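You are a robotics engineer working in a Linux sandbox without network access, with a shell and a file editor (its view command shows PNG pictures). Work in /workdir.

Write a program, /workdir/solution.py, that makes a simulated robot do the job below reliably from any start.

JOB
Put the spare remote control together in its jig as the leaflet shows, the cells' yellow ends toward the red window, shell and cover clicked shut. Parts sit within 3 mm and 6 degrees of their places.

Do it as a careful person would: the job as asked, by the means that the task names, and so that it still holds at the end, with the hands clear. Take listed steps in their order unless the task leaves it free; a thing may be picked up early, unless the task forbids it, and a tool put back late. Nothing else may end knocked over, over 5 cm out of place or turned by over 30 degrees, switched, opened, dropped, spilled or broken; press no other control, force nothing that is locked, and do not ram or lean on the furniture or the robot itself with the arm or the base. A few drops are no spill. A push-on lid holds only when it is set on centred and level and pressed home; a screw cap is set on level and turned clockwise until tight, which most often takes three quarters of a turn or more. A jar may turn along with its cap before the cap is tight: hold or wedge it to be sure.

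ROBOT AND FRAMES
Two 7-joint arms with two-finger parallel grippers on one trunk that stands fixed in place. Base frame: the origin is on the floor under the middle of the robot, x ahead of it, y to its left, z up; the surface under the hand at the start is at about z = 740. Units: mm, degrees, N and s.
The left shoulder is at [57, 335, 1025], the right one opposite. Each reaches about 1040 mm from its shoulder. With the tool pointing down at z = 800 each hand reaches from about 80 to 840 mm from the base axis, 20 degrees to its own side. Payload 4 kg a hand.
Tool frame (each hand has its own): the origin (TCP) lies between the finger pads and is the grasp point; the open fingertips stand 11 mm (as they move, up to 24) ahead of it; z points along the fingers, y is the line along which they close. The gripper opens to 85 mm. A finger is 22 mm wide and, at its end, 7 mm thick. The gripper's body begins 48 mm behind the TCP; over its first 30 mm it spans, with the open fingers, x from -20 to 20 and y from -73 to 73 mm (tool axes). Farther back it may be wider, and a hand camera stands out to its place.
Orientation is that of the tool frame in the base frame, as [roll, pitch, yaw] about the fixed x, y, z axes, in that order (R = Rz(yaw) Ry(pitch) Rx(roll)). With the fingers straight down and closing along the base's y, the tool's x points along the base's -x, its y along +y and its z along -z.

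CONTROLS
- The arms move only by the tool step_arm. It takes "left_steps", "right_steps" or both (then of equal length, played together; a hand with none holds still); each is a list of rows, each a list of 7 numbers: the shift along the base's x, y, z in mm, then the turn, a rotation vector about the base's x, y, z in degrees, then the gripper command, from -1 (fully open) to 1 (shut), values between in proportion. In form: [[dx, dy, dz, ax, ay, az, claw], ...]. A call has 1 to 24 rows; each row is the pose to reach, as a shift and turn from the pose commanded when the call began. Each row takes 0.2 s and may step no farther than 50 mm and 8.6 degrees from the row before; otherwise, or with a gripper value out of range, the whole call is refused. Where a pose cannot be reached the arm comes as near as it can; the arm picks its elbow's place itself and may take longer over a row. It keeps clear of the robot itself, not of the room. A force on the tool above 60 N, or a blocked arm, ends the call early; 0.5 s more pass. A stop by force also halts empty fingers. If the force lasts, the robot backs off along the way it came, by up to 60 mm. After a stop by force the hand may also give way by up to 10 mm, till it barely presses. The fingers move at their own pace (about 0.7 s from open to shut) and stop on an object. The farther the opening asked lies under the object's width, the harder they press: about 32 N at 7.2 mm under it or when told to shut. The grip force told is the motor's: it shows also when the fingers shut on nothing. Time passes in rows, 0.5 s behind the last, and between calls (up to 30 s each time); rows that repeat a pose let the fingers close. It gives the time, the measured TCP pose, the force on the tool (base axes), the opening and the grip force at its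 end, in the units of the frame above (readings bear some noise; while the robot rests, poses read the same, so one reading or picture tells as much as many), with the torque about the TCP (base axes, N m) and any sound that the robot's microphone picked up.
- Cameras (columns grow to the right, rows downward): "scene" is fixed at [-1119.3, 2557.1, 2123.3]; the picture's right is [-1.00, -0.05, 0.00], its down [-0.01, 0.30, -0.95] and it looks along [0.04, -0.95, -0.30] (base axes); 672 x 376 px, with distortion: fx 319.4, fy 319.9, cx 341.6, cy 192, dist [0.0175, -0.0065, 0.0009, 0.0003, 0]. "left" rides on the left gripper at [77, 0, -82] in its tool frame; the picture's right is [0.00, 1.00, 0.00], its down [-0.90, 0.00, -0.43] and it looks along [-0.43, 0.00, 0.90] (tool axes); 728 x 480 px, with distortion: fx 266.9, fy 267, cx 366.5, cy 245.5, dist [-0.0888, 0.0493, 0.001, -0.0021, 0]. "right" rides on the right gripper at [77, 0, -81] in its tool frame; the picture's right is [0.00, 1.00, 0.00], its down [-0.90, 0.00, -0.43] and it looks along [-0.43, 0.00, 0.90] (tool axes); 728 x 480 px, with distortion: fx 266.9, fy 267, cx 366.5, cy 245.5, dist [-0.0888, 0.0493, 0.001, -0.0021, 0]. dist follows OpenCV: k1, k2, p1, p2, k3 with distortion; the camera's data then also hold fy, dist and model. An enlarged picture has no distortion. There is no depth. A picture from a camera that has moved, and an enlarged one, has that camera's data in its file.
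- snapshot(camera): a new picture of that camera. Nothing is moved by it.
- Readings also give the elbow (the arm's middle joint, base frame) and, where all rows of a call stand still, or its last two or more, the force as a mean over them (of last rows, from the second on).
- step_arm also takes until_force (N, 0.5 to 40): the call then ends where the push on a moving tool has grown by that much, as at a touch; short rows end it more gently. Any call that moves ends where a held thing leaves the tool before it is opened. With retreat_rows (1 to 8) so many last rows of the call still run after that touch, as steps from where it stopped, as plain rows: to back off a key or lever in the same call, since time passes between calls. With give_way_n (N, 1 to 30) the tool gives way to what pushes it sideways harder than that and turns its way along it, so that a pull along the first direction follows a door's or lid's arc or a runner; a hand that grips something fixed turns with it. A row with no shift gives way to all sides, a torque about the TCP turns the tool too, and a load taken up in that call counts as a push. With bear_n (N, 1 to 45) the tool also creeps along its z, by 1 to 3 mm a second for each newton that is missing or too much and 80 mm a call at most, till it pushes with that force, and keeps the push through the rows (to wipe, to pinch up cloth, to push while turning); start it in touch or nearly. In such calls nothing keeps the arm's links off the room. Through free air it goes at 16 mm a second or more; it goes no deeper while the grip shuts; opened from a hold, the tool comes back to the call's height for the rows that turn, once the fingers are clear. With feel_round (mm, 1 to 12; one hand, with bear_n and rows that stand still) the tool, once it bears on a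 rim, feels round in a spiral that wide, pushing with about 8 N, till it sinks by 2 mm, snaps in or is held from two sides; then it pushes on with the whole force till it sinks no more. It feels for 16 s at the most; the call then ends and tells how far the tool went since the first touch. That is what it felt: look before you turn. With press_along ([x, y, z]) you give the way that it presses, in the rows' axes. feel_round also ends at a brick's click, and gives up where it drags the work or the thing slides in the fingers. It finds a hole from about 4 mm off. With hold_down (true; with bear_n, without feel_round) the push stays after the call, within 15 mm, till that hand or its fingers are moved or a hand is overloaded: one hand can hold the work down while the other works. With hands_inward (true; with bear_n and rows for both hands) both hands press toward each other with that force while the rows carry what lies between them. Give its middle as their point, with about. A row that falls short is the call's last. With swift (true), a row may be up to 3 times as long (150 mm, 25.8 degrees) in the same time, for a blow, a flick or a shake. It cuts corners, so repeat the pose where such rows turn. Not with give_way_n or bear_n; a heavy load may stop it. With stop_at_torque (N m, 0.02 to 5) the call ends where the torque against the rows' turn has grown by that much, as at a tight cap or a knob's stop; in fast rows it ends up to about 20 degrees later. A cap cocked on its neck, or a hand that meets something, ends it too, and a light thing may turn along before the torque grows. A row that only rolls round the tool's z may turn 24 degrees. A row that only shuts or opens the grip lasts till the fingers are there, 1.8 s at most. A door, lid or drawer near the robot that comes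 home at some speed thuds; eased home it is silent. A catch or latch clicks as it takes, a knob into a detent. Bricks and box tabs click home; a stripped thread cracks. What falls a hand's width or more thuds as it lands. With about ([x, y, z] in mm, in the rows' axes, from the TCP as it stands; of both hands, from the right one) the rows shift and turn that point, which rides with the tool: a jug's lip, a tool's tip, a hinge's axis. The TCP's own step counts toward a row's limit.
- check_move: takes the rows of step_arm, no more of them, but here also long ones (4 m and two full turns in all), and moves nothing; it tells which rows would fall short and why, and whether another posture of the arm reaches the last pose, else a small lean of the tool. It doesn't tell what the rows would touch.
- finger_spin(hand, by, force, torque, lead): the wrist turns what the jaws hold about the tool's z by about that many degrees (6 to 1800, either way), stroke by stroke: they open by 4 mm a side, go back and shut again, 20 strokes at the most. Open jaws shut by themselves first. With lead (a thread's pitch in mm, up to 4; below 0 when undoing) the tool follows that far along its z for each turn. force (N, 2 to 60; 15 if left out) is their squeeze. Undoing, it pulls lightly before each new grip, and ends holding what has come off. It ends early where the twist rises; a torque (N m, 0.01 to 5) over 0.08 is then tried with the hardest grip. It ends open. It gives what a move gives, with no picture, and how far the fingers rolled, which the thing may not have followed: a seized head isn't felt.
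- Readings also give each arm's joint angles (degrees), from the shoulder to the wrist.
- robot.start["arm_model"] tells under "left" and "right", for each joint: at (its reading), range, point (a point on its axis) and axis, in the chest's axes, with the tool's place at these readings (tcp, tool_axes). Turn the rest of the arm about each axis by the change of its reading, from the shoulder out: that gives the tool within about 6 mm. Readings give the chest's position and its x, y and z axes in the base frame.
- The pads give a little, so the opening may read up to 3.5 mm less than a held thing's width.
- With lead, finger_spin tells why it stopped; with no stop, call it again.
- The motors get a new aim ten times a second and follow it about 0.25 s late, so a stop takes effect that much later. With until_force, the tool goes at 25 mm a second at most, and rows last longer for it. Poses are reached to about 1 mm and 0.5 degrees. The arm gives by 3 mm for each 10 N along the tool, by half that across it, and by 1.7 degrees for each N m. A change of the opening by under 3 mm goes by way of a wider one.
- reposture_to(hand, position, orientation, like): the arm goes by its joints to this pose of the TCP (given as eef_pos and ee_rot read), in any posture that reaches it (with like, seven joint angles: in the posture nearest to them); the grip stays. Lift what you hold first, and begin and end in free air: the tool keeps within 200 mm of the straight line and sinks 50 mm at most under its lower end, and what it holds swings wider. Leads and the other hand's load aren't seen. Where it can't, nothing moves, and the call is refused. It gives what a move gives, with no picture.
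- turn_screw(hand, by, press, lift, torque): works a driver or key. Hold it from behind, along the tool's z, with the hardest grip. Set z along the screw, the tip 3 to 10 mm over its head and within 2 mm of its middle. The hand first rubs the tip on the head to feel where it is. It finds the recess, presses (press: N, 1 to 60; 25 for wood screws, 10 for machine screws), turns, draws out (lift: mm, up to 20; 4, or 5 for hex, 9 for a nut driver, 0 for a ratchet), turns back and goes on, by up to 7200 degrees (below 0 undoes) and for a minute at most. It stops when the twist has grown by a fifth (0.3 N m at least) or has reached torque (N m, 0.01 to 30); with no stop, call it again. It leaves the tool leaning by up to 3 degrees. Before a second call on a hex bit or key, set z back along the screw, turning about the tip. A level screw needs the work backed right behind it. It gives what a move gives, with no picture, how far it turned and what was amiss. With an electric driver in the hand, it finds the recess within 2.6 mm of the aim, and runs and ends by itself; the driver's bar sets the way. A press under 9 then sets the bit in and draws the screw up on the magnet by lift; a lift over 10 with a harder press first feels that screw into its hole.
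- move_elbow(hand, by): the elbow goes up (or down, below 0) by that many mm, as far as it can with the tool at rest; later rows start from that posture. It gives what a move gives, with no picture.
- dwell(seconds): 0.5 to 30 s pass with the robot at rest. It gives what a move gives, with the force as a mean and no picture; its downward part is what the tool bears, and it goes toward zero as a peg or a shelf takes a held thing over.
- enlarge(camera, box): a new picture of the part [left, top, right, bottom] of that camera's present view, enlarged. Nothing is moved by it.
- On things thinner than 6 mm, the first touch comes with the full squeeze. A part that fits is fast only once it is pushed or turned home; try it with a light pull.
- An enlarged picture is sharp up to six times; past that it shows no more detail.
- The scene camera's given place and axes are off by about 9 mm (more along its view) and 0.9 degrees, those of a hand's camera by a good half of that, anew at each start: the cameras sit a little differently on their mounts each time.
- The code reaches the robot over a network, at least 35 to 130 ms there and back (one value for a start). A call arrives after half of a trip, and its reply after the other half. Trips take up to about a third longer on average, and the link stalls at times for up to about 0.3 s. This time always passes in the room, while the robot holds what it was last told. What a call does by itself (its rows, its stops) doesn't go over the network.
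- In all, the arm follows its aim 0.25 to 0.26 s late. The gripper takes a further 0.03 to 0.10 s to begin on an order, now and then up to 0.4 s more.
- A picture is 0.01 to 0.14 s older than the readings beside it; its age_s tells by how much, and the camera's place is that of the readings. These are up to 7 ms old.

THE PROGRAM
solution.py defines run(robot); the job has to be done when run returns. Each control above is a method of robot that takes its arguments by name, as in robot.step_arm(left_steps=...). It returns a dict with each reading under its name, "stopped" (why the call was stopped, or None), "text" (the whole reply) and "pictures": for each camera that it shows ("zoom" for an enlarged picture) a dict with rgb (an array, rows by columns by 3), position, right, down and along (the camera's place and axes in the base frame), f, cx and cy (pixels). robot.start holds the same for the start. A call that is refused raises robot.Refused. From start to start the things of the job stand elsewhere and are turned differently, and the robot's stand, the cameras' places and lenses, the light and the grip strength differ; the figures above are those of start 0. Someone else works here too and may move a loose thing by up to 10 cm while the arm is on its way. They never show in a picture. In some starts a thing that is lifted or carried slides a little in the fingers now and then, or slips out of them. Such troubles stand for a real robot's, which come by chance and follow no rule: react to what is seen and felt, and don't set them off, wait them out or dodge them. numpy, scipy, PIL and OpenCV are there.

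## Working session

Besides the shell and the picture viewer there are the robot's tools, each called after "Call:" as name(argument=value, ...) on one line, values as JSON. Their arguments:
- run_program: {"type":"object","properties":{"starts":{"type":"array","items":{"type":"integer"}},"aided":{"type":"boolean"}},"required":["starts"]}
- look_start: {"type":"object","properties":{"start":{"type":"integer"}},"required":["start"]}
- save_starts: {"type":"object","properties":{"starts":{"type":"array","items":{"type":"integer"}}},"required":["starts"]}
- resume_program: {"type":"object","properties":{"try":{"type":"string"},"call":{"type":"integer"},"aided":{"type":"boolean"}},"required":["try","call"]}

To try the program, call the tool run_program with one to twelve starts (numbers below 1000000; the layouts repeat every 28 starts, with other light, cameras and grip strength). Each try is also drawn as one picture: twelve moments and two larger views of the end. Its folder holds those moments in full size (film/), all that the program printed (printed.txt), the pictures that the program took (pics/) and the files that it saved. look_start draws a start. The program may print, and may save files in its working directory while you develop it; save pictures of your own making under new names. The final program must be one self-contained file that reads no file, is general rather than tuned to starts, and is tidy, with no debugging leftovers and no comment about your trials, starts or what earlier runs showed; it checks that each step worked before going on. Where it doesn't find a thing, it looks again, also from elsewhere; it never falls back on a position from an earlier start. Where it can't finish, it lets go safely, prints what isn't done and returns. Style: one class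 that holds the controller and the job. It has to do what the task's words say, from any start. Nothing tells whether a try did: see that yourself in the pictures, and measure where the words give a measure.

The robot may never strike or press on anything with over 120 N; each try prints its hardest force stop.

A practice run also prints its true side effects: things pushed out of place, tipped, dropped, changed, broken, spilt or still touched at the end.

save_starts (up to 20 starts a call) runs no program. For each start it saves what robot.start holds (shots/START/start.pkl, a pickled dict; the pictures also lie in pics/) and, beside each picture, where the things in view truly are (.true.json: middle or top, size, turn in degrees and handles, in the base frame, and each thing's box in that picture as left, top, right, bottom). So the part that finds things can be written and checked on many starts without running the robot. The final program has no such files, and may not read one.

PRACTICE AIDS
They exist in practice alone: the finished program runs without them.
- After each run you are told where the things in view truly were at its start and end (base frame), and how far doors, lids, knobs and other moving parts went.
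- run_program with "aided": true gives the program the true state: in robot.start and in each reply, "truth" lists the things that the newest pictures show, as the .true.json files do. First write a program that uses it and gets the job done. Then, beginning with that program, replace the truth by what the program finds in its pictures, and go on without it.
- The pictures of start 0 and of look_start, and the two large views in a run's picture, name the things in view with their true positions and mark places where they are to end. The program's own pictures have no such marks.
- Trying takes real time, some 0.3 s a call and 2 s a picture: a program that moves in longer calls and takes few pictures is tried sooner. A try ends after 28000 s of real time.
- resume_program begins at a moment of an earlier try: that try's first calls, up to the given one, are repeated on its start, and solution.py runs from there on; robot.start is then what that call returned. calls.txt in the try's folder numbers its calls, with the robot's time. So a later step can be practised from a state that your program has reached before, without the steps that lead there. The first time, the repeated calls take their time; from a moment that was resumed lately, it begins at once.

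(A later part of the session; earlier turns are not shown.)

```bash
cd /workdir; cat src/d_see.py
```

```text
    # ------------------------------------------------------------------ seeing

    def shoot(self, hand, points=None, box=(0, 0, 1, 1)):
        """An enlarged picture from a hand's camera that takes in these points, or this share of its view."""
        lens, tool = self.lens[hand], self.tool(hand)
        size = np.array(lens["rgb"].shape[1::-1], float)
        box = np.tile(size, 2) * box
        if points is not None:
            local = apply(inv(tool @ self.mount[hand]), points)
            rays = local[:, :2] / np.maximum(local[:, 2:], 20)
            pixels = np.clip(rays * lens["f"] + (lens["cx"], lens["cy"]), 0, size)
            half = size * np.clip((np.ptp(pixels, axis=0) / size).max(), 1 / 6, 0.8) / 2
            middle = np.clip((pixels.min(0) + pixels.max(0)) / 2, half, size - half)
            box = np.r_[middle - half, middle + half]
        zoom = self.robot.enlarge(camera=hand, box=box.tolist())["pictures"]["zoom"]
        image = cv2.GaussianBlur(zoom["rgb"].astype(np.float32), (0, 0), 0.8) * self.balance[hand]
        return SimpleNamespace(hand=hand, tool=tool, gap=self.gap(hand), image=image, maps={},
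                               f=zoom["f"], centre=np.array([zoom["cx"], zoom["cy"]]))

    @staticmethod
    def white_balance(image):
        """Gains for red, green and blue that give the mats their true colour."""
        red, green, blue = image.reshape(-1, 3).T + 2.0
        mat = (blue > 1.8 * red) & (blue > 60) & (blue < 240)
        if mat.sum() < 500:
            return np.ones(3, np.float32)
        return np.float32([0.59 * np.median(green[mat] / red[mat]), 1, 1.39 * np.median(green[mat] / blue[mat])])

    def camera(self, picture):
        return picture.tool @ self.mount[picture.hand]

    def project(self, picture, points, camera=None):
        local = apply(inv(self.camera(picture) if camera is None else camera), points)
        return local[..., :2] / np.maximum(local[..., 2:], 5) * picture.f + picture.centre

    def unproject(self, picture, pixels, height):
        camera = self.camera(picture)
        rays = np.c_[(pixels - picture.centre) / picture.f, np.ones(len(pixels))] @ camera[:3, :3].T
        return camera[:3, 3] + rays * (height - camera[2, 3]) / np.minimum(rays[:, 2:], -0.05)

    def covered(self, picture, pose, boxes, margin=0.0):
        """The part of a picture that these boxes cover."""
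        mask = np.zeros(picture.image.shape[:2], np.uint8)
        for corners in corners_of(np.array(boxes) + np.tile((-margin, margin), 3)):
            pixels = self.project(picture, apply(pose, corners))
            cv2.fillConvexPoly(mask, cv2.convexHull(np.clip(pixels, -2e4, 2e4).astype(np.int32)), 1)
        return mask > 0

    def finger_boxes(self, gap):
        inner, tip = gap / 2, self.tip(gap)
        return np.array(both_boxes([(-11, 11, inner, inner + 7, tip - 37.5, tip),
                                    (-8, 8, inner, inner + 13, tip - 45, tip - 8),
                                    (-20, 20, min(inner, 10), inner + 31, -75, tip - 40)]))

    def colour(self, picture, name):
        """A map of how far each pixel has this colour."""
        if name not in picture.maps:
            logs = np.log(picture.image + 2)
            warmth, pink = logs[..., 0] - logs[..., 2], logs[..., 0] + logs[..., 2] - 2 * logs[..., 1]
            if name == "open":
                shade = ~self.covered(picture, picture.tool, self.finger_boxes(picture.gap), 2.5)
                shade[[0, -1]] = shade[:, [0, -1]] = False
            elif name == "light":
                shade = logs.mean(2)
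            elif name == "busy":
                shade = np.clip(2 * self.blurred(picture, abs(self.edges(picture)), 1.5) - 0.1, 0, 1)
            elif name == "plain":
                shade = 1 - self.colour(picture, "busy")
            elif name == "brass":    # it mirrors the ground, and only adds its own tint
                tint = warmth - pink - self.ground(picture, warmth - pink)
                shade = np.clip(np.minimum(tint / 0.5 - 0.3, -pink / 0.1 - 1.2), 0, 1)
            elif name == "steel":    # greyer than the ground, or brighter if that is grey too
                ground, light = abs(self.ground(picture, warmth)), logs.mean(2) - 3.5
                excess = np.where(ground > 0.3, ground - abs(warmth), (light - self.ground(picture, light)) / 3)
                shade = np.clip(excess / 0.1 - 0.5, 0, 1) * np.clip(pink / 0.1 + 3.5, 0, 1)
            else:
                low, high, least, most = COLOURS[name]
                inside = np.min([warmth - low, high - warmth, pink - least, most - pink], axis=0)
                shade = np.clip(0.5 + inside / 0.12, 0, 1)
            picture.maps[name] = shade.astype(np.float32)
        return picture.maps[name]

    def pixel_size(self, picture):
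        return (self.camera(picture)[2, 3] - self.table) / picture.f

    def ground(self, picture, shade):
        """A map without its small things: the usual value within some 17 mm of each pixel."""
        scale = min(1, self.pixel_size(picture))
        small = cv2.resize(shade, None, fx=scale, fy=scale, interpolation=cv2.INTER_AREA)
        usual = cv2.medianBlur(np.clip((small + 2) * 60, 0, 255).astype(np.uint8), 35)
        return cv2.resize(usual / 60 - 2, shade.shape[::-1])

    def edges(self, picture):
        """A picture's edges, each as a complex number of twice its direction."""
        if "edges" not in picture.maps:
            level = cv2.blur(picture.image.mean(2), (7, 7))[..., None] + 25
            across, down = [cv2.Sobel(picture.image, cv2.CV_32F, *way) / (4 * level) for way in ((1, 0), (0, 1))]
            edges = ((across + 1j * down) ** 2).sum(2) + 1e-9
            thin = cv2.Canny(np.int16(1000 * across), np.int16(1000 * down), 20, 30, L2gradient=True) > 0
            picture.maps["edges"] = edges * thin * np.clip((abs(edges) ** 0.5 - 0.03) / 0.1, 0, 1) / abs(edges)
        return picture.maps["edges"]

    def blurred(self, picture, lines, blur):
        """Blurs a map of thin lines by so many mm, keeping their height."""
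        width = max(1, blur / self.pixel_size(picture))
        return 2.5 * width * cv2.GaussianBlur(np.float32(lines), (0, 0), width)

    def edge_map(self, picture, blur):
        """The blurred edges; where they crowd they count no more than a single one."""
        if blur not in picture.maps:
            edges = self.edges(picture)
            real, imag, crowd = [self.blurred(picture, part, blur) for part in (edges.real, edges.imag, abs(edges))]
            picture.maps[blur] = (real + 1j * imag) / np.maximum(crowd, 1)
        return picture.maps[blur]

    def facing(self, model, pose, eye):
        """The turn that makes a round thing's model face the eye."""
        _, y, z = apply(inv(pose), eye)
        return frame(roll=np.degrees(np.arctan2(-y, z)) if model.round else 0)

    def agreement(self, model, poses, pictures, blanks, close=False):
        """How well the colours in these pictures agree with each pose of a thing; about 1 at best.

        Close poses are much alike, so that it is known which of the thing's surroundings it covers.
        """
        score, contrast = np.zeros(len(poses)), np.zeros(len(poses))
        for colour, weight, points in model.patches:
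            total, count = np.zeros(len(poses)), np.zeros(len(poses))
            for picture, blank in zip(pictures, blanks):
                eye, local = self.camera(picture)[:3, 3], points
                if close:
                    local = apply(self.facing(model, poses[0], eye), points)
                    if weight < 0 and len(points) > 40 and not model.round:
                        local = local[~crossed(model.boxes, local, apply(inv(poses[0]), eye), 0.5, True)]
                places = placed(poses, local)
                limit = np.array(blank.shape[::-1]) - 1
                x, y = np.clip(self.project(picture, places) + 0.5, 0, limit).astype(int).transpose(2, 0, 1)
                blanked = blank[y, x] > (places[..., 2] + 1) * (weight > 0)
                seen = self.colour(picture, "open")[y, x] * ~(blanked & model.level)
                total += (self.colour(picture, colour)[y, x] * seen * (~blanked | (colour == "light"))).sum(1)
                count += seen.sum(1)
            if colour == "light":
                contrast += weight * total / np.where(count > 0, count, np.nan)
            else:
                missing = np.maximum(0, (0.8 if weight > 0 else 0.2) * len(points) - count)
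                score += weight * (total + missing * (weight < 0)) / (count + missing)
        return score + 0.3 * np.tanh(np.nan_to_num(contrast))

    def edge_agreement(self, model, poses, pictures, blanks, blur, count=120):
        """The share of a thing's edges that these pictures show, for each pose."""
        every, total, seen = len(model.points) // count + 1, 0, 0
        for picture, blank in zip(pictures, blanks):
            local = inv(self.camera(picture)) @ poses
            points, ways = placed(local, model.points[::every]), placed(local, model.ways[::every]) - local[:, None, :3, 3]
            rays = points[..., :2] / np.maximum(points[..., 2:], 5)
            ways = (ways[..., :2] - rays * ways[..., 2:]) @ (1, 1j) + 1e-9
            limit = np.array(blank.shape[::-1]) - 1
            x, y = np.clip(rays * picture.f + picture.centre + 0.5, 0, limit).astype(int).transpose(2, 0, 1)
            match = np.clip(-(self.edge_map(picture, blur)[y, x] * ways.conj() / ways).real, -0.2, 0.9)
            shown = self.colour(picture, "open")[y, x]
            total, seen = total + (match * shown * (blank[y, x] < np.inf)).sum(1), seen + shown.sum(1)
        return total / np.maximum(seen, 0.8 * len(model.points[::every]))

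    def polish(self, model, pose, pictures, blanks, rise=0.0):
        """Improves a rough pose by trying out ever smaller changes."""
        random = np.random.default_rng(0)
        reach = 1 / norm(model.high - model.low)
        sizes = np.array([4, 4, 4, 3, 4, 3 + 250 * reach]) * (1, 1, *[not model.level] * 3, 1)
        sizes[2:5] *= 1 if len(pictures) > 1 else 0.3
        sizes[2:4] = sizes[2] + rise, sizes[3] * (not model.round)
        for _ in range(10):
            steps = random.normal(size=(120, 6)) * sizes
            steps[0] = 0
            poses = pose @ twists(steps)
            scores = self.agreement(model, poses, pictures, blanks, True)
            lean = np.degrees(np.arccos(np.minimum(poses[:, 2, 2], 1)))
            best = np.argsort(1e-4 * lean ** 2 - scores)[:12]
            pose = pose @ twist(steps[best].mean(0))
            sizes = 0.5 * sizes + 0.5 * np.sqrt((steps[best] ** 2).mean(0))
        return self.agreement(model, pose[None], pictures, blanks, True)[0], pose

    def guesses(self, model, picture, blank, heights, near, radius):
        """Poses of a thing that agree with one picture: level ones, or those in which it rests on these heights."""
        colour, _, points = model.patches[0]
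        size = norm(model.high - model.low)
        anchor = points[norm(points - points.mean(0), axis=1).argmin()]
        rows, columns = np.nonzero(self.colour(picture, colour) * self.colour(picture, "open") * (blank < np.inf) > 0.5)
        bases = np.maximum(self.table + model.base, blank[rows, columns, None] - model.low[2])
        seeds = self.unproject(picture, np.c_[columns, rows], bases + anchor[2])
        seeds = seeds[(norm(seeds - self.camera(picture)[:3, 3], axis=1) < 520)
                      & (seeds[:, 1] > self.bench[0]) & (seeds[:, 1] < self.bench[1] - 25)
                      & (norm(seeds[:, :2] - near[:2], axis=1) < radius + norm(anchor))]
        seeds = seeds[np.unique(np.round(seeds[:, :2] / min(2 + size / 35, 7)) @ (1, 1e4), return_index=True)[1]]
        if not len(seeds):
            return []
        turns = np.array([frame(yaw=yaw) @ frame(-anchor) for yaw in np.arange(0, 360, np.clip(900 / size, 3, 12))])
        poses = np.tile(turns, (len(seeds), 1, 1))
        poses[:, :3, 3] += np.repeat(seeds, len(turns), axis=0)
        if heights is not None:
            poses = np.vstack([self.rested(model, some, heights) for some in batches(poses)])
        scores = self.likeness(model, poses, [picture], [blank], None, 3.0, 25)
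        poses = poses[np.argsort(-scores)[:min(5000, (scores > 0.2).sum())]]
        return list(distinct(model, poses, 4 + size / 15, 400))

    def likeness(self, model, poses, pictures, blanks, heights, blur, count):
        """How well colours, edges and heights agree with each pose, going by about so many points."""
        patches = [(colour, weight, points[::len(points) // count + 1]) for colour, weight, points in model.patches]
        sparse = SimpleNamespace(level=model.level, patches=patches)
        return np.concatenate([self.agreement(sparse, some, pictures, blanks) / 2 - self.unrest(model, some, heights)
                               + self.edge_agreement(model, some, pictures, blanks, blur, 2 * count)
                               for some in batches(poses)])

    def height_map(self, others):
        """A function that gives the height of the bench, or of these things on it, at some points."""
        corner, grid = np.array([0, -1000]), np.full((2000, 1500), self.table, np.float32)
        tops = [apply(pose, corners[[1, 3, 7, 5]])
                for name, pose in others.items() for corners in corners_of(MODELS[name].boxes)]
        for top in sorted(tops, key=lambda top: top[:, 2].mean()):
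            cv2.fillConvexPoly(grid, np.int32(top[:, :2] - corner + 0.5), top[:, 2].mean())
        return lambda points: grid.T[tuple(np.clip(points[..., :2] - corner + 0.5, 0, (1499, 1999)).astype(int).T)].T

    @staticmethod
    def rested(model, poses, heights):
        """These level poses, each tipped and moved up or down till the thing lies as low as it can."""
        half = (model.high - model.low)[:2] / 2 - 1
        spots = spread(-half[0], half[0], -half[1], half[1], 0, step=5)[:, :2]
        poses = poses @ frame(np.r_[model.middle[:2], model.low[2]])
        ground, slopes = heights(placed(poses, np.pad(spots, ((0, 0), (0, 1))))), np.zeros((len(poses), 2))
        for rise in 8 * 0.8 ** np.arange(16):
            first = spots[(ground - slopes @ spots.T).argmax(1)] / half
            slopes += rise * first / (half + 5) / (0.3 + (first ** 2).sum(1, keepdims=True))
        poses[:, 2, 3] = (ground - slopes @ spots.T).max(1)
        tips = np.c_[np.zeros((len(poses), 3)), 60 * slopes[:, ::-1].clip(-0.9, 0.9) * (1, -1), np.zeros(len(poses))]
        return poses @ twists(tips) @ frame(-np.r_[model.middle[:2], model.low[2]])

    @staticmethod
    def unrest(model, poses, heights):
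        """A penalty for poses that hover over these heights or sink into them."""
        if heights is None:
            return np.zeros(len(poses))
        points = placed(poses, model.bulk[::len(model.bulk) // 150 + 1])
        gaps = points[..., 2] - heights(points)
        return np.minimum(0.2, np.clip(-gaps - 1, 0, 3).mean(1) / 3 + np.maximum(0, gaps.min(1) - 2) / 30)

    def climb(self, model, poses, pictures, blanks, heights, count):
        """Lets each pose take the best of some random steps, again and again, while the worse ones drop out."""
        random = np.random.default_rng(0)
        tipping = 0 if model.level else 0.4 if heights is None else 1
        swing = np.degrees(2 / (model.high - model.low + 15)[[1, 0, 0]])
        sizes = np.r_[1, 1, not model.level, swing * (tipping * (not model.round), tipping, 1)]
        apart = np.clip(norm(model.high - model.low) / 12, 6, 15)
        for size, keep in zip((0, 4, 4, 3, 3, 3, 2, 2, 1.5, 1, 1), (300, 200, 150, 100, 60, 40, 30, 20, 15, 0, 0)):
            steps = random.normal(size=(len(poses), 2500 // len(poses) + 1, 6)) * sizes * size
            steps *= random.random(steps.shape) < 0.6
            steps[:, 0] = 0
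            trials = poses[:, None] @ twists(steps)
            scores = self.likeness(model, np.vstack(trials), pictures, blanks, heights, 3.0 if keep > 30 else 1.5, 50)
            scores = scores.reshape(len(poses), -1)
            poses = trials[np.arange(len(poses)), scores.argmax(1)][np.argsort(-scores.max(1))]
            poses = distinct(model, poses, apart, max(keep, count))
        return poses

    def blank(self, picture, others, beneath):
        """A map of the height up to which the other things explain each pixel; without limit unless they may lie beneath."""
        tops = np.zeros(picture.image.shape[:2])
        for name, pose in others.items():
            for box, corners in zip(MODELS[name].boxes, corners_of(MODELS[name].boxes)):
                mask = self.covered(picture, pose, [box], 1.5)
                tops[mask] = np.maximum(tops[mask], apply(pose, corners)[:, 2].max() if name in beneath else np.inf)
        return tops

    def search(self, name, pictures, others, near=np.zeros(3), radius=np.inf, count=3, dropped=False):
        """The likeliest places of a thing in these pictures, the best first.

        The other things are blanked out. A dropped part may lie on top of them, or have fallen over.
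        """
        heights = self.height_map(others) if dropped else None
        others = {other: pose for other, pose in others.items() if "mat" in name or "mat" not in other}
        beneath = [other for other in others if dropped and other != "leaflet" and MODELS[other] is not MODELS[name]]
        blanks = [self.blank(picture, others, beneath) for picture in pictures]
        covers, finds = [(pose, MODELS[other].boxes) for other, pose in others.items()], []
        for model in [MODELS[name]] + FALLEN.get(name, []) * dropped:
            poses = [guess for picture, blank in zip(pictures, blanks)
                     for guess in self.guesses(model, picture, blank, heights, near, radius)]
            for pose in self.climb(model, np.array(poses), pictures, blanks, heights, count) if poses else ():
                find = max((self.measure(model, pose @ frame(yaw=turn), pictures, blanks, covers)
                            for turn in model.turns), key=lambda find: find.score)
                find.score -= self.unrest(model, find.pose[None], heights)[0]
                find.pose = find.pose @ model.stance
                finds.append(find)
        return sorted(finds, key=lambda find: -find.score)

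    def measure(self, model, pose, pictures, blanks, covers):
        """Brings a rough pose to fit the edges, and scores it by these and by the colours."""
        doubt = np.array([3.0, 3, *[0.03 if model.level else 3] * 3, 3])
        doubt[3] *= 0.01 if model.round else 1
        find = self.fit(model, pose, pictures, doubt, covers=covers)
        find.colours = self.agreement(model, find.pose[None], pictures, blanks, True)[0]
        find.score = (find.colours + find.quality) / 2
        return find

    def edges_in_view(self, model, pose, picture, camera, covers):
        """The model's edge points that the picture shows, where they should be, and their directions there."""
        turn = self.facing(model, pose, camera[:3, 3])
        local, ways = apply(turn, model.points), model.ways @ turn[:3, :3].T
        points = apply(pose, local)
        pixels = self.project(picture, points, camera)
        seen = ((pixels > 4) & (pixels < np.array(picture.image.shape[1::-1]) - 5)).all(1)
        solids = [(picture.tool, self.finger_boxes(picture.gap), 1.0)] + [(p, b, -0.25) for p, b in covers]
        for place, boxes, margin in solids + [(pose, model.boxes, -0.25)] * (not model.round):
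            seen &= ~crossed(boxes, apply(inv(place), points), apply(inv(place), camera[:3, 3]), margin)
        ways = self.project(picture, apply(pose, local + 0.1 * ways), camera) - pixels
        return local[seen], pixels[seen], ways[seen] / (norm(ways[seen], axis=1, keepdims=True) + 1e-9)

    @staticmethod
    def find_edges(picture, pixels, ways, reach):
        """Seeks an edge across each direction. Gives the normals, the places found and their weights."""
        normals = ways[:, ::-1] * (1, -1)
        steps = np.arange(-int(2 * reach) - 4, int(2 * reach) + 5) / 2
        lines = (pixels[:, None] + steps[:, None] * normals[:, None]).astype(np.float32)
        shades = np.mean([cv2.remap(picture.image, lines + (aside * ways[:, None]).astype(np.float32), None,
                                    cv2.INTER_LINEAR, borderMode=cv2.BORDER_REPLICATE) for aside in (-2, 0, 2)], 0)
        slope = norm(shades[:, 4:] - shades[:, :-4], axis=2) / (shades.mean((1, 2))[:, None] + 25)
        before, at, after, steps = slope[:, :-2], slope[:, 1:-1], slope[:, 2:], steps[3:-3]
        merit = ((at > before) & (at >= after)) * np.minimum(at, 0.35) * np.exp(-(steps / reach) ** 2)
        best = np.arange(len(pixels)), merit.argmax(1)
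        offset = steps[best[1]] + (before - after)[best] / (4 * np.minimum((before - 2 * at + after)[best], -1e-9))
        weights = np.clip((at[best] - 0.03) / 0.12, 0, 1) * (merit[best] > 0)
        return normals, pixels + normals * np.where(weights > 0, offset, 0)[:, None], weights

    def fit(self, model, pose, pictures, doubt=(5,) * 6, mount_doubt=(1e-4,) * 6, covers=(),
            reaches=(10, 7, 5, 4, 3, 2.5, 2)):
        """Fits a thing's edges to the pictures, and the camera's mount as far as that is in doubt."""
        change, stiffness = np.zeros(12), 1 / np.r_[doubt, mount_doubt] ** 2

        def misses(change):
            place, shift = pose @ twist(change[:6]), twist(change[6:])
            return np.concatenate([((self.project(picture, apply(place, local), self.camera(picture) @ shift)
                                     - found) * normals).sum(1) for picture, local, normals, found, _ in marks])

        for reach in reaches:
            marks = []
            for picture in pictures:
                camera = self.camera(picture) @ twist(change[6:])
                local, pixels, ways = self.edges_in_view(model, pose @ twist(change[:6]), picture, camera, covers)
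                if len(local):
                    marks.append((picture, local, *self.find_edges(picture, pixels, ways, reach)))
            if not marks:
                return SimpleNamespace(pose=pose, mount=np.eye(4), quality=0.0)
            strength, miss, step = np.concatenate([mark[4] for mark in marks]), misses(change), np.zeros(12)
            slopes = np.column_stack([(misses(change + 0.01 * unit) - miss) / 0.01 for unit in np.eye(12)])
            for _ in range(5):
                weighted = slopes.T * strength / (4 + (8 * (miss + slopes @ step) / reach) ** 2)
                step = -np.linalg.solve(weighted @ slopes + np.diag(stiffness), weighted @ miss + stiffness * change)
            change += step
        return SimpleNamespace(pose=pose @ twist(change[:6]), mount=twist(change[6:]),
                               quality=np.mean(strength * (abs(misses(change)) < 1.2)))
```

```bash
cd /workdir; cat src/c_motion.py src/e_look.py
```

```text
class Setback(Exception):
    """A step did not go as planned and has to be tried again."""


class RemoteAssembly:
    """Controls the two arms and does the job."""

    def __init__(self, robot):
        self.robot = robot
        self.now = robot.start
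        self.claw = dict.fromkeys(HANDS, -1.0)
        self.aim = {hand: self.tool(hand) for hand in HANDS}    # the poses last commanded
        self.table = TABLE_HEIGHT
        self.lens, self.balance, self.mount, self.arm = {}, {}, {}, {}
        for hand in HANDS:
            picture = robot.start["pictures"][hand]
            camera = frame(picture["position"])
            axes = np.column_stack([picture["right"], picture["down"], picture["along"]])
            camera[:3, :3] = Rotation.from_matrix(axes).as_matrix()
            self.mount[hand] = inv(self.tool(hand)) @ camera
            self.lens[hand], self.balance[hand] = picture, self.white_balance(picture["rgb"])
            model = robot.start["arm_model"][hand]
            joints = np.array(model["point"])
            self.arm[hand] = SimpleNamespace(
                shoulder=np.r_[joints[0, :2], joints[1, 2]] + robot.start["chest position"],
                upper=norm(joints[3] - joints[1]), fore=norm(joints[5] - joints[3]),
                wrist=norm(model["tcp"] - joints[5]), sense=-np.sign(model["axis"][0][2]))
        self.active = "right"    # the hand at work; the other one is parked
        self.bench = np.inf, -np.inf    # the span of y that the bench is known to cover; a wall may follow
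        self.things = {}     # where each thing was last measured
        self.held = None
        self.fitted = []
        self.clicks = 0      # snaps heard, less those heard to come undone

    # ------------------------------------------------------------------ moving

    def tool(self, hand):
        roll, pitch, yaw = self.now[hand + "_ee_rot"]
        return frame(self.now[hand + "_eef_pos"], yaw, pitch, roll)

    def gap(self, hand):
        return self.now[hand + "_finger_gap"]

    @staticmethod
    def tip(gap):
        """How far the fingertips stand ahead of the TCP at this opening."""
        return np.sqrt(57.15 ** 2 - (gap / 2 - 5.4) ** 2) - 32.6

    def posture(self, hand, pose):
        """Joint angles that reach the pose with the elbow up, and the length the arm has to spare."""
        arm, along = self.arm[hand], pose[:3, 2]
        wrist = pose[:3, 3] - arm.wrist * along - arm.shoulder
        spare = arm.upper + arm.fore - norm(wrist)
        span = np.clip(norm(wrist), abs(arm.upper - arm.fore) + 0.1, arm.upper + arm.fore - 0.1)
        bend = np.arccos((span ** 2 - arm.upper ** 2 - arm.fore ** 2) / (2 * arm.upper * arm.fore))
        lift = np.arccos(wrist[2] / norm(wrist)) - np.arcsin(arm.fore * np.sin(bend) / span)
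        out = np.r_[wrist[:2], 0] / norm(wrist[:2])
        forearm = np.sin(lift + bend) * out + np.cos(lift + bend) * UP
        hinge = np.cross(forearm, along)
        return np.array([
            -arm.sense * heading(out), np.degrees(lift), 0, np.degrees(bend),
            arm.sense * angle_about(forearm, np.cross(UP, out), hinge),
            np.degrees(np.arccos(np.clip(forearm @ along, -1, 1))),
            arm.sense * angle_about(along, -hinge, pose[:3, 1])]), spare

    def reaches(self, hand, *poses):
        for pose in poses:
            angles, spare = self.posture(hand, pose)
            if (spare < 9 or angles[3] > 135 or abs(angles[4]) > 70 or not 14 < angles[5] < 108
                    or abs(angles[6]) > 158):
                return False
        return True

    def strain(self, hand, pose):
        """A cost for poses near full stretch, where the arm is less exact."""
        return (max(0, 45 - self.posture(hand, pose)[1]) / 16) ** 2

    def line(self, hand, start, goal, stride):
        """Poses along a straight line, rolling the way round that the wrist allows."""
        lean = np.cross(start[:3, 2], goal[:3, 2])
        lean *= np.degrees(np.arctan2(norm(lean), start[:3, 2] @ goal[:3, 2])) / (norm(lean) + 1e-12)
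        leaned = twist(np.r_[0, 0, 0, lean])[:3, :3] @ start[:3, 0]
        roll = angle_about(goal[:3, 2], leaned, goal[:3, 0])
        wrist_turn = self.posture(hand, goal)[0][6] - self.posture(hand, start)[0][6]
        roll += 360 * round((self.arm[hand].sense * wrist_turn - roll) / 360)
        shift = goal[:3, 3] - start[:3, 3]
        count = int(max(norm(shift) / stride, np.hypot(roll, norm(lean)) / 8.2)) + 1
        poses = []
        for part in np.arange(1, count + 1) / count:
            pose = twist(np.r_[0, 0, 0, lean * part]) @ start @ frame(yaw=roll * part)
            pose[:3, 3] = start[:3, 3] + shift * part
            poses.append(pose)
        return poses

    def step(self, hand, poses, **options):
        """Plays these poses as rows. Tells whether they were ended by the touch asked for."""
        aim = self.aim[hand]
        rows = [[*(pose - aim)[:3, 3].tolist(), *untwist(pose @ inv(aim))[3:].tolist(), self.claw[hand]]
                for pose in poses]
        return self.heed(hand, poses[-1], self.robot.step_arm(**{hand + "_steps": rows}, **options))

    def heed(self, hand, aim, reply):
        """Takes in the reply to a move. Any stop but a touch that was asked for is a setback."""
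        self.now, stopped, held = reply, reply["stopped"], self.held
        self.aim[hand] = self.tool(hand) if stopped else aim
        sounds = " ".join(re.findall(r"heard:(.*)", reply["text"]))
        self.clicks += sounds.count("snap") - sounds.count("pop")
        if held and self.gap(held.hand) < held.gap - min(3, 0.6 * held.gap):
            pose, self.held = self.tool(held.hand) @ held.pose, None
            self.things[held.name] = raised(pose, -self.height_over_support(held.name, pose))
            raise Setback("it slipped from the fingers")
        if stopped and "as much as was asked" not in stopped:
            raise Setback(stopped)
        return bool(stopped)

    def glide(self, hand, *goals, stride=45.0, **options):
        """Moves through these poses in straight lines. The arm's aim is in whole millimetres."""
        poses = [self.aim[hand]]
        for goal in goals:
            if norm(untwist(inv(poses[-1]) @ goal)) > 2.5 or len(goals) == 1:
                poses += self.line(hand, poses[-1], frame(np.round(goal[:3, 3]) - goal[:3, 3]) @ goal, stride)
        return any(self.step(hand, poses[first:first + 24], **options) for first in range(1, len(poses), 24))

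    def repose(self, hand, pose):
        """Goes to the pose by the joints, ending with the elbow up; in parts if it can't be done at once."""
        pose = frame(np.round(pose[:3, 3]) - pose[:3, 3]) @ pose
        orientation = Rotation.from_matrix(pose[:3, :3]).as_euler("xyz", degrees=True)
        try:
            self.heed(hand, pose, self.robot.reposture_to(
                hand=hand, position=pose[:3, 3].tolist(), orientation=orientation.tolist(),
                like=self.posture(hand, pose)[0].tolist()))
        except self.robot.Refused:
            way = self.line(hand, self.aim[hand], pose, 45)
            self.note('refused', len(way))  #dev
            if len(way) <= 8:
                self.step(hand, way)
            else:
                self.repose(hand, way[len(way) // 2])
                self.repose(hand, pose)

    def set_gap(self, hand, gap, wait=3):
        self.claw[hand] = float(np.clip(1 - gap / 42.5, -1, 1))
        if wait:
            self.step(hand, [self.aim[hand]] * wait)

    def within_reach(self, hand, pose):
        """The pose, drawn in toward the shoulder as far as the arm needs."""
        inward = np.r_[(self.arm[hand].shoulder - pose[:3, 3])[:2], 0]
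        while self.posture(hand, pose)[1] < 6:
            pose = frame(2 * inward / norm(inward)) @ pose
        return pose

    def routes(self, hand, start, goal):
        """Ways to a pose, the plainest first. The wrist rolls on the spot between a way's two legs."""
        def rolled(pose, like):
            turn = self.posture(hand, like)[0][6] - self.posture(hand, pose)[0][6]
            return pose @ frame(yaw=self.arm[hand].sense * turn)

        for height in (0, 95, 140):
            first, last = [self.within_reach(hand, raised(pose, max(0, self.table + height - pose[2, 3])))
                           for pose in (start, goal)]
            if abs(self.posture(hand, start)[0][6] - self.posture(hand, goal)[0][6]) < 35:
                yield [first, last, goal], []
            middle = (first[:3, 3] + last[:3, 3]) / 2
            hub = frame((min(middle[0] - 60, 560), max(middle[1], self.bench[0] + 170), middle[2])) @ DOWN
            for spot in (first, last) + (hub,) * (height > 0):
                yield [first, rolled(spot, first)], [rolled(spot, last), last, goal]

    def room_along(self, hand, poses, body, obstacles):
        """The least clearance on the way through these poses."""
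        way = [pose for a, b in zip(poses, poses[1:]) for pose in self.line(hand, a, b, 20)]
        if min(self.posture(hand, pose)[1] for pose in way) < 1:
            return -np.inf
        return min(self.clearance(apply(pose, body), obstacles) for pose in way)

    def travel(self, hand, goal):
        """Goes to a pose through free air. Long rolls go by the joints, as rows would swing the elbow out."""
        self.use(hand)
        start, obstacles = self.tool(hand), self.obstacles(hand)
        body = self.hand_points(max(self.gap(hand), 42.5 * (1 - self.claw[hand])))
        if self.held:
            body = np.vstack([body, apply(self.held.pose, MODELS[self.held.name].hull)])
        wanted = min(15, *[self.clearance(apply(pose, body), obstacles) - 2 for pose in (start, goal)])
        best, most = None, -np.inf
        for there, on in self.routes(hand, start, goal):
            room = self.room_along(hand, [start] + there + on, body, obstacles)
            if room > most:
                best, most = (there, on), room
            if room >= wanted:
                break
        if most < min(wanted, 2):
            raise Setback("there is no free way for the hand")
        stride = 25 if self.held else 45
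        self.glide(hand, *best[0], stride=stride)
        if best[1]:
            self.repose(hand, best[1][0])
            self.glide(hand, *best[1][1:], stride=stride)
        if abs(self.now[hand + "_joint angles"][2]) > 16:
            self.repose(hand, goal)

    def rest_pose(self, hand):
        x, y, _ = self.arm[hand].shoulder
        return frame((x + 300, max(1.35 * y, self.bench[0] + 130), self.table + 200), -90) @ DOWN

    def use(self, hand):
        """Makes room for this hand by parking the other."""
        if self.active != hand:
            self.park(self.active)
        self.active = hand

    def park(self, hand):
        """Takes the hand back to its side."""
        rest, turn = self.rest_pose(hand), self.now[hand + "_joint angles"][6]
        self.travel(hand, rest @ frame(yaw=self.arm[hand].sense * (turn - self.posture(hand, rest)[0][6])))

    # ------------------------------------------------------------------ looking about

    def note_bench(self, picture):
        """Notes how far to the right and to the left this picture shows the bench."""
        x, middle, _ = picture.tool[:3, 3]
        for y in np.arange(middle - 500, middle + 500, 5):
            pixels = self.project(picture, spread(x - 100, x + 150, y, y, self.table))
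            column, row = np.clip(pixels, 0, np.array(picture.image.shape[1::-1]) - 1).astype(int).T
            if np.mean(self.colour(picture, "wood")[row, column] * self.colour(picture, "open")[row, column]) > 0.3:
                self.bench = min(self.bench[0], y), max(self.bench[1], y)

    def sweep(self, hand, x, ys, yaw):
        """Pictures of the bench from above."""
        pictures = []
        for y in ys:
            place = (x, max(y, self.bench[0] + 150), self.table + 250)
            self.travel(hand, self.within_reach(hand, frame(place, yaw) @ DOWN))
            pictures.append(self.shoot(hand, box=(0.13, 0.03, 0.87, 0.77)))
            self.note_bench(pictures[-1])
        return pictures

    def obstacles(self, hand, *but):
        """Poses and boxes of what this hand has to keep clear of."""
        x, y, z = self.rest_pose(HANDS[hand == "left"])[:3, 3]
        room = np.array([(-2e3, 2e3, -2e3, 2e3, 0, self.table), (-2e3, 2e3, -2e3, self.bench[0], 0, 3e3),
                         (x - 300, x + 95, y - 95, y + 95, z - 25, 3e3)])
        return [(np.eye(4), room)] + [(pose, MODELS[name].boxes) for name, pose in self.things.items()
                                      if name not in but]

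    @staticmethod
    def clearance(points, obstacles):
        """The least distance of these points from the obstacles, below zero if they enter one."""
        least = np.inf
        for pose, boxes in obstacles:
            local = apply(inv(pose), points)
            if (np.maximum(boxes[:, 0::2].min(0) - local.max(0), local.min(0) - boxes[:, 1::2].max(0)) < least).all():
                beyond = np.maximum(boxes[:, 0::2] - local[:, None], local[:, None] - boxes[:, 1::2]).max(2)
                least = min(least, beyond.min())
        return least

    def height_over_support(self, name, pose):
        """How far a part would sink from this pose before it met anything."""
        points, least = apply(pose, MODELS[name].bulk), np.inf
        for place, boxes in self.obstacles(self.active, name):
            local = apply(inv(place), points)[:, None]
            over = (local > boxes[:, 0::2]).all(2) & (local[..., :2] < boxes[:, 1:4:2]).all(2)
            least = (local[..., 2] - boxes[:, 5])[over].min(initial=least)
        return least

    def hand_points(self, gap):
        """Points on the fingers, the gripper, its camera and the wrist."""
        boxes = [*self.finger_boxes(gap)[[2, 5]], (-45, 45, -45, 45, -300, -75), (45, 95, -25, 25, -120, -70)]
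        return np.vstack([spread(*box, step=22) for box in boxes]
                         + [spread(*box, step=6) for box in self.finger_boxes(gap)[[0, 1, 3, 4]]])

    def views(self, hand, point, distance, sway=0.0):
        """Tool poses from which the camera can look at a point, leaning outward no more than is needed."""
        out, obstacles = heading(point - self.arm[hand].shoulder), self.obstacles(hand)
        body, poses = self.hand_points(85), []
        for lean in (0, 10, 20, 30, 40):
            for turn in range(0, 360, 20):
                pose = frame(yaw=out, pitch=-lean, roll=sway) @ frame(yaw=turn) @ DOWN
                pose[:3, 3] = point - apply(pose @ self.mount[hand], (0, 0, distance))
                if self.reaches(hand, pose) and self.clearance(apply(pose, body), obstacles) > 12:
                    poses.append(pose)
            if len(poses) >= 12:
                break
        return poses

    def spread_views(self, hand, point, distance, count, given=(), sway=0.0):
        """So many views that differ most in direction from each other and from the given ones."""
        poses, chosen = self.views(hand, point, distance, sway), list(given)
        for _ in range(min(count, len(poses))):
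            def merit(pose):
                rays = [(other @ self.mount[hand])[:3, 2] for other in (pose, *chosen)]
                apart = min([norm(rays[0] - ray) for ray in rays[1:]], default=0)
                return min(apart, 0.6) - 0.5 * max(0, rays[0][2] + 0.85) - abs(
                    self.posture(hand, pose)[0][6] - self.now[hand + "_joint angles"][6]) / 2000
            chosen.append(max(poses, key=merit))
        side = 1 if self.now[hand + "_joint angles"][6] < 0 else -1
        return sorted(chosen[len(given):], key=lambda pose: side * self.posture(hand, pose)[0][6])

    def surround(self, model, pose, margin):
        return apply(pose, model.corners + margin * np.sign(model.corners - model.middle))

    def solve_mount(self, hand, pictures, rough):
        """Works out where a hand's camera really sits from its pictures of the jig, and where the jig is."""
        sights = []
        for picture in pictures:
            blank = np.zeros(picture.image.shape[:2])
            pose = rough
            for rise in (10, 8, 4):
                pose = self.polish(JIG, pose, [picture], [blank], rise)[1]
            pose = self.fit(JIG, pose, [picture], (5, 5, 5, 1, 1, 3), reaches=(14, 10, 7, 5)).pose
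            found = self.fit(JIG, pose, [picture], (3, 3, 3, 1, 1, 1))
            if found.quality > 0.6:
                sights.append((picture, self.project(picture, apply(found.pose, JIG.corners))))
        if len(sights) < 4:
            raise Setback("the jig is not clearly seen")

        def misses(change):
            corners, shift = apply(rough @ twist(change[:6]), JIG.corners), twist(change[6:])
            return np.concatenate([(self.project(picture, corners, self.camera(picture) @ shift) - pixels).ravel()
                                   for picture, pixels in sights] + [change[6:] / MOUNT_DOUBT, change[2:5] * 30])

        change = least_squares(misses, np.zeros(12), loss="cauchy", f_scale=3).x
        self.mount[hand] = self.mount[hand] @ twist(change[6:])
        found = self.fit(JIG, rough @ twist(change[:6]), pictures, (2, 2, 0.01, 0.01, 0.01, 1), MOUNT_DOUBT,
                         reaches=(5, 4, 3, 2, 2, 2))
        self.mount[hand] = self.mount[hand] @ found.mount
        return found

    def refit(self, name, pictures, pose, doubt):
        covers = [(place, MODELS[other].boxes) for other, place in self.things.items() if other != name]
        return self.fit(MODELS[name], pose, pictures, np.full(6, doubt), covers=covers)

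    def close_ups(self, name, pose, hand=None, count=3, distance=160, margin=16):
        """Pictures of a place from several sides."""
        model = MODELS[name]
        middle = apply(pose, model.middle)
        hand = hand or min(HANDS, key=lambda hand: norm(middle - self.arm[hand].shoulder) - 60 * (hand == self.active))
        self.use(hand)
        self.set_gap(hand, 85, wait=0)
        pictures = []
        for view in self.spread_views(hand, middle, distance, count):
            self.travel(hand, view)
            pictures.append(self.shoot(hand, self.surround(model, pose, margin)))
        return pictures

    def calibrate(self, hand):
        """Looks at the jig from all round."""
        jig, pictures, views = self.things["jig"], [], []
        self.use(hand)
        for x, distance, count in ((0, 180, 3), (-80, 200, 1), (80, 200, 1), (0, 290, 1)):
            for view in self.spread_views(hand, apply(jig, (x, 0, 15)), distance, count, views):
                self.travel(hand, view)
                views.append(view)
                pictures.append(self.shoot(hand, self.surround(JIG, jig, 18)))
        return pictures
```

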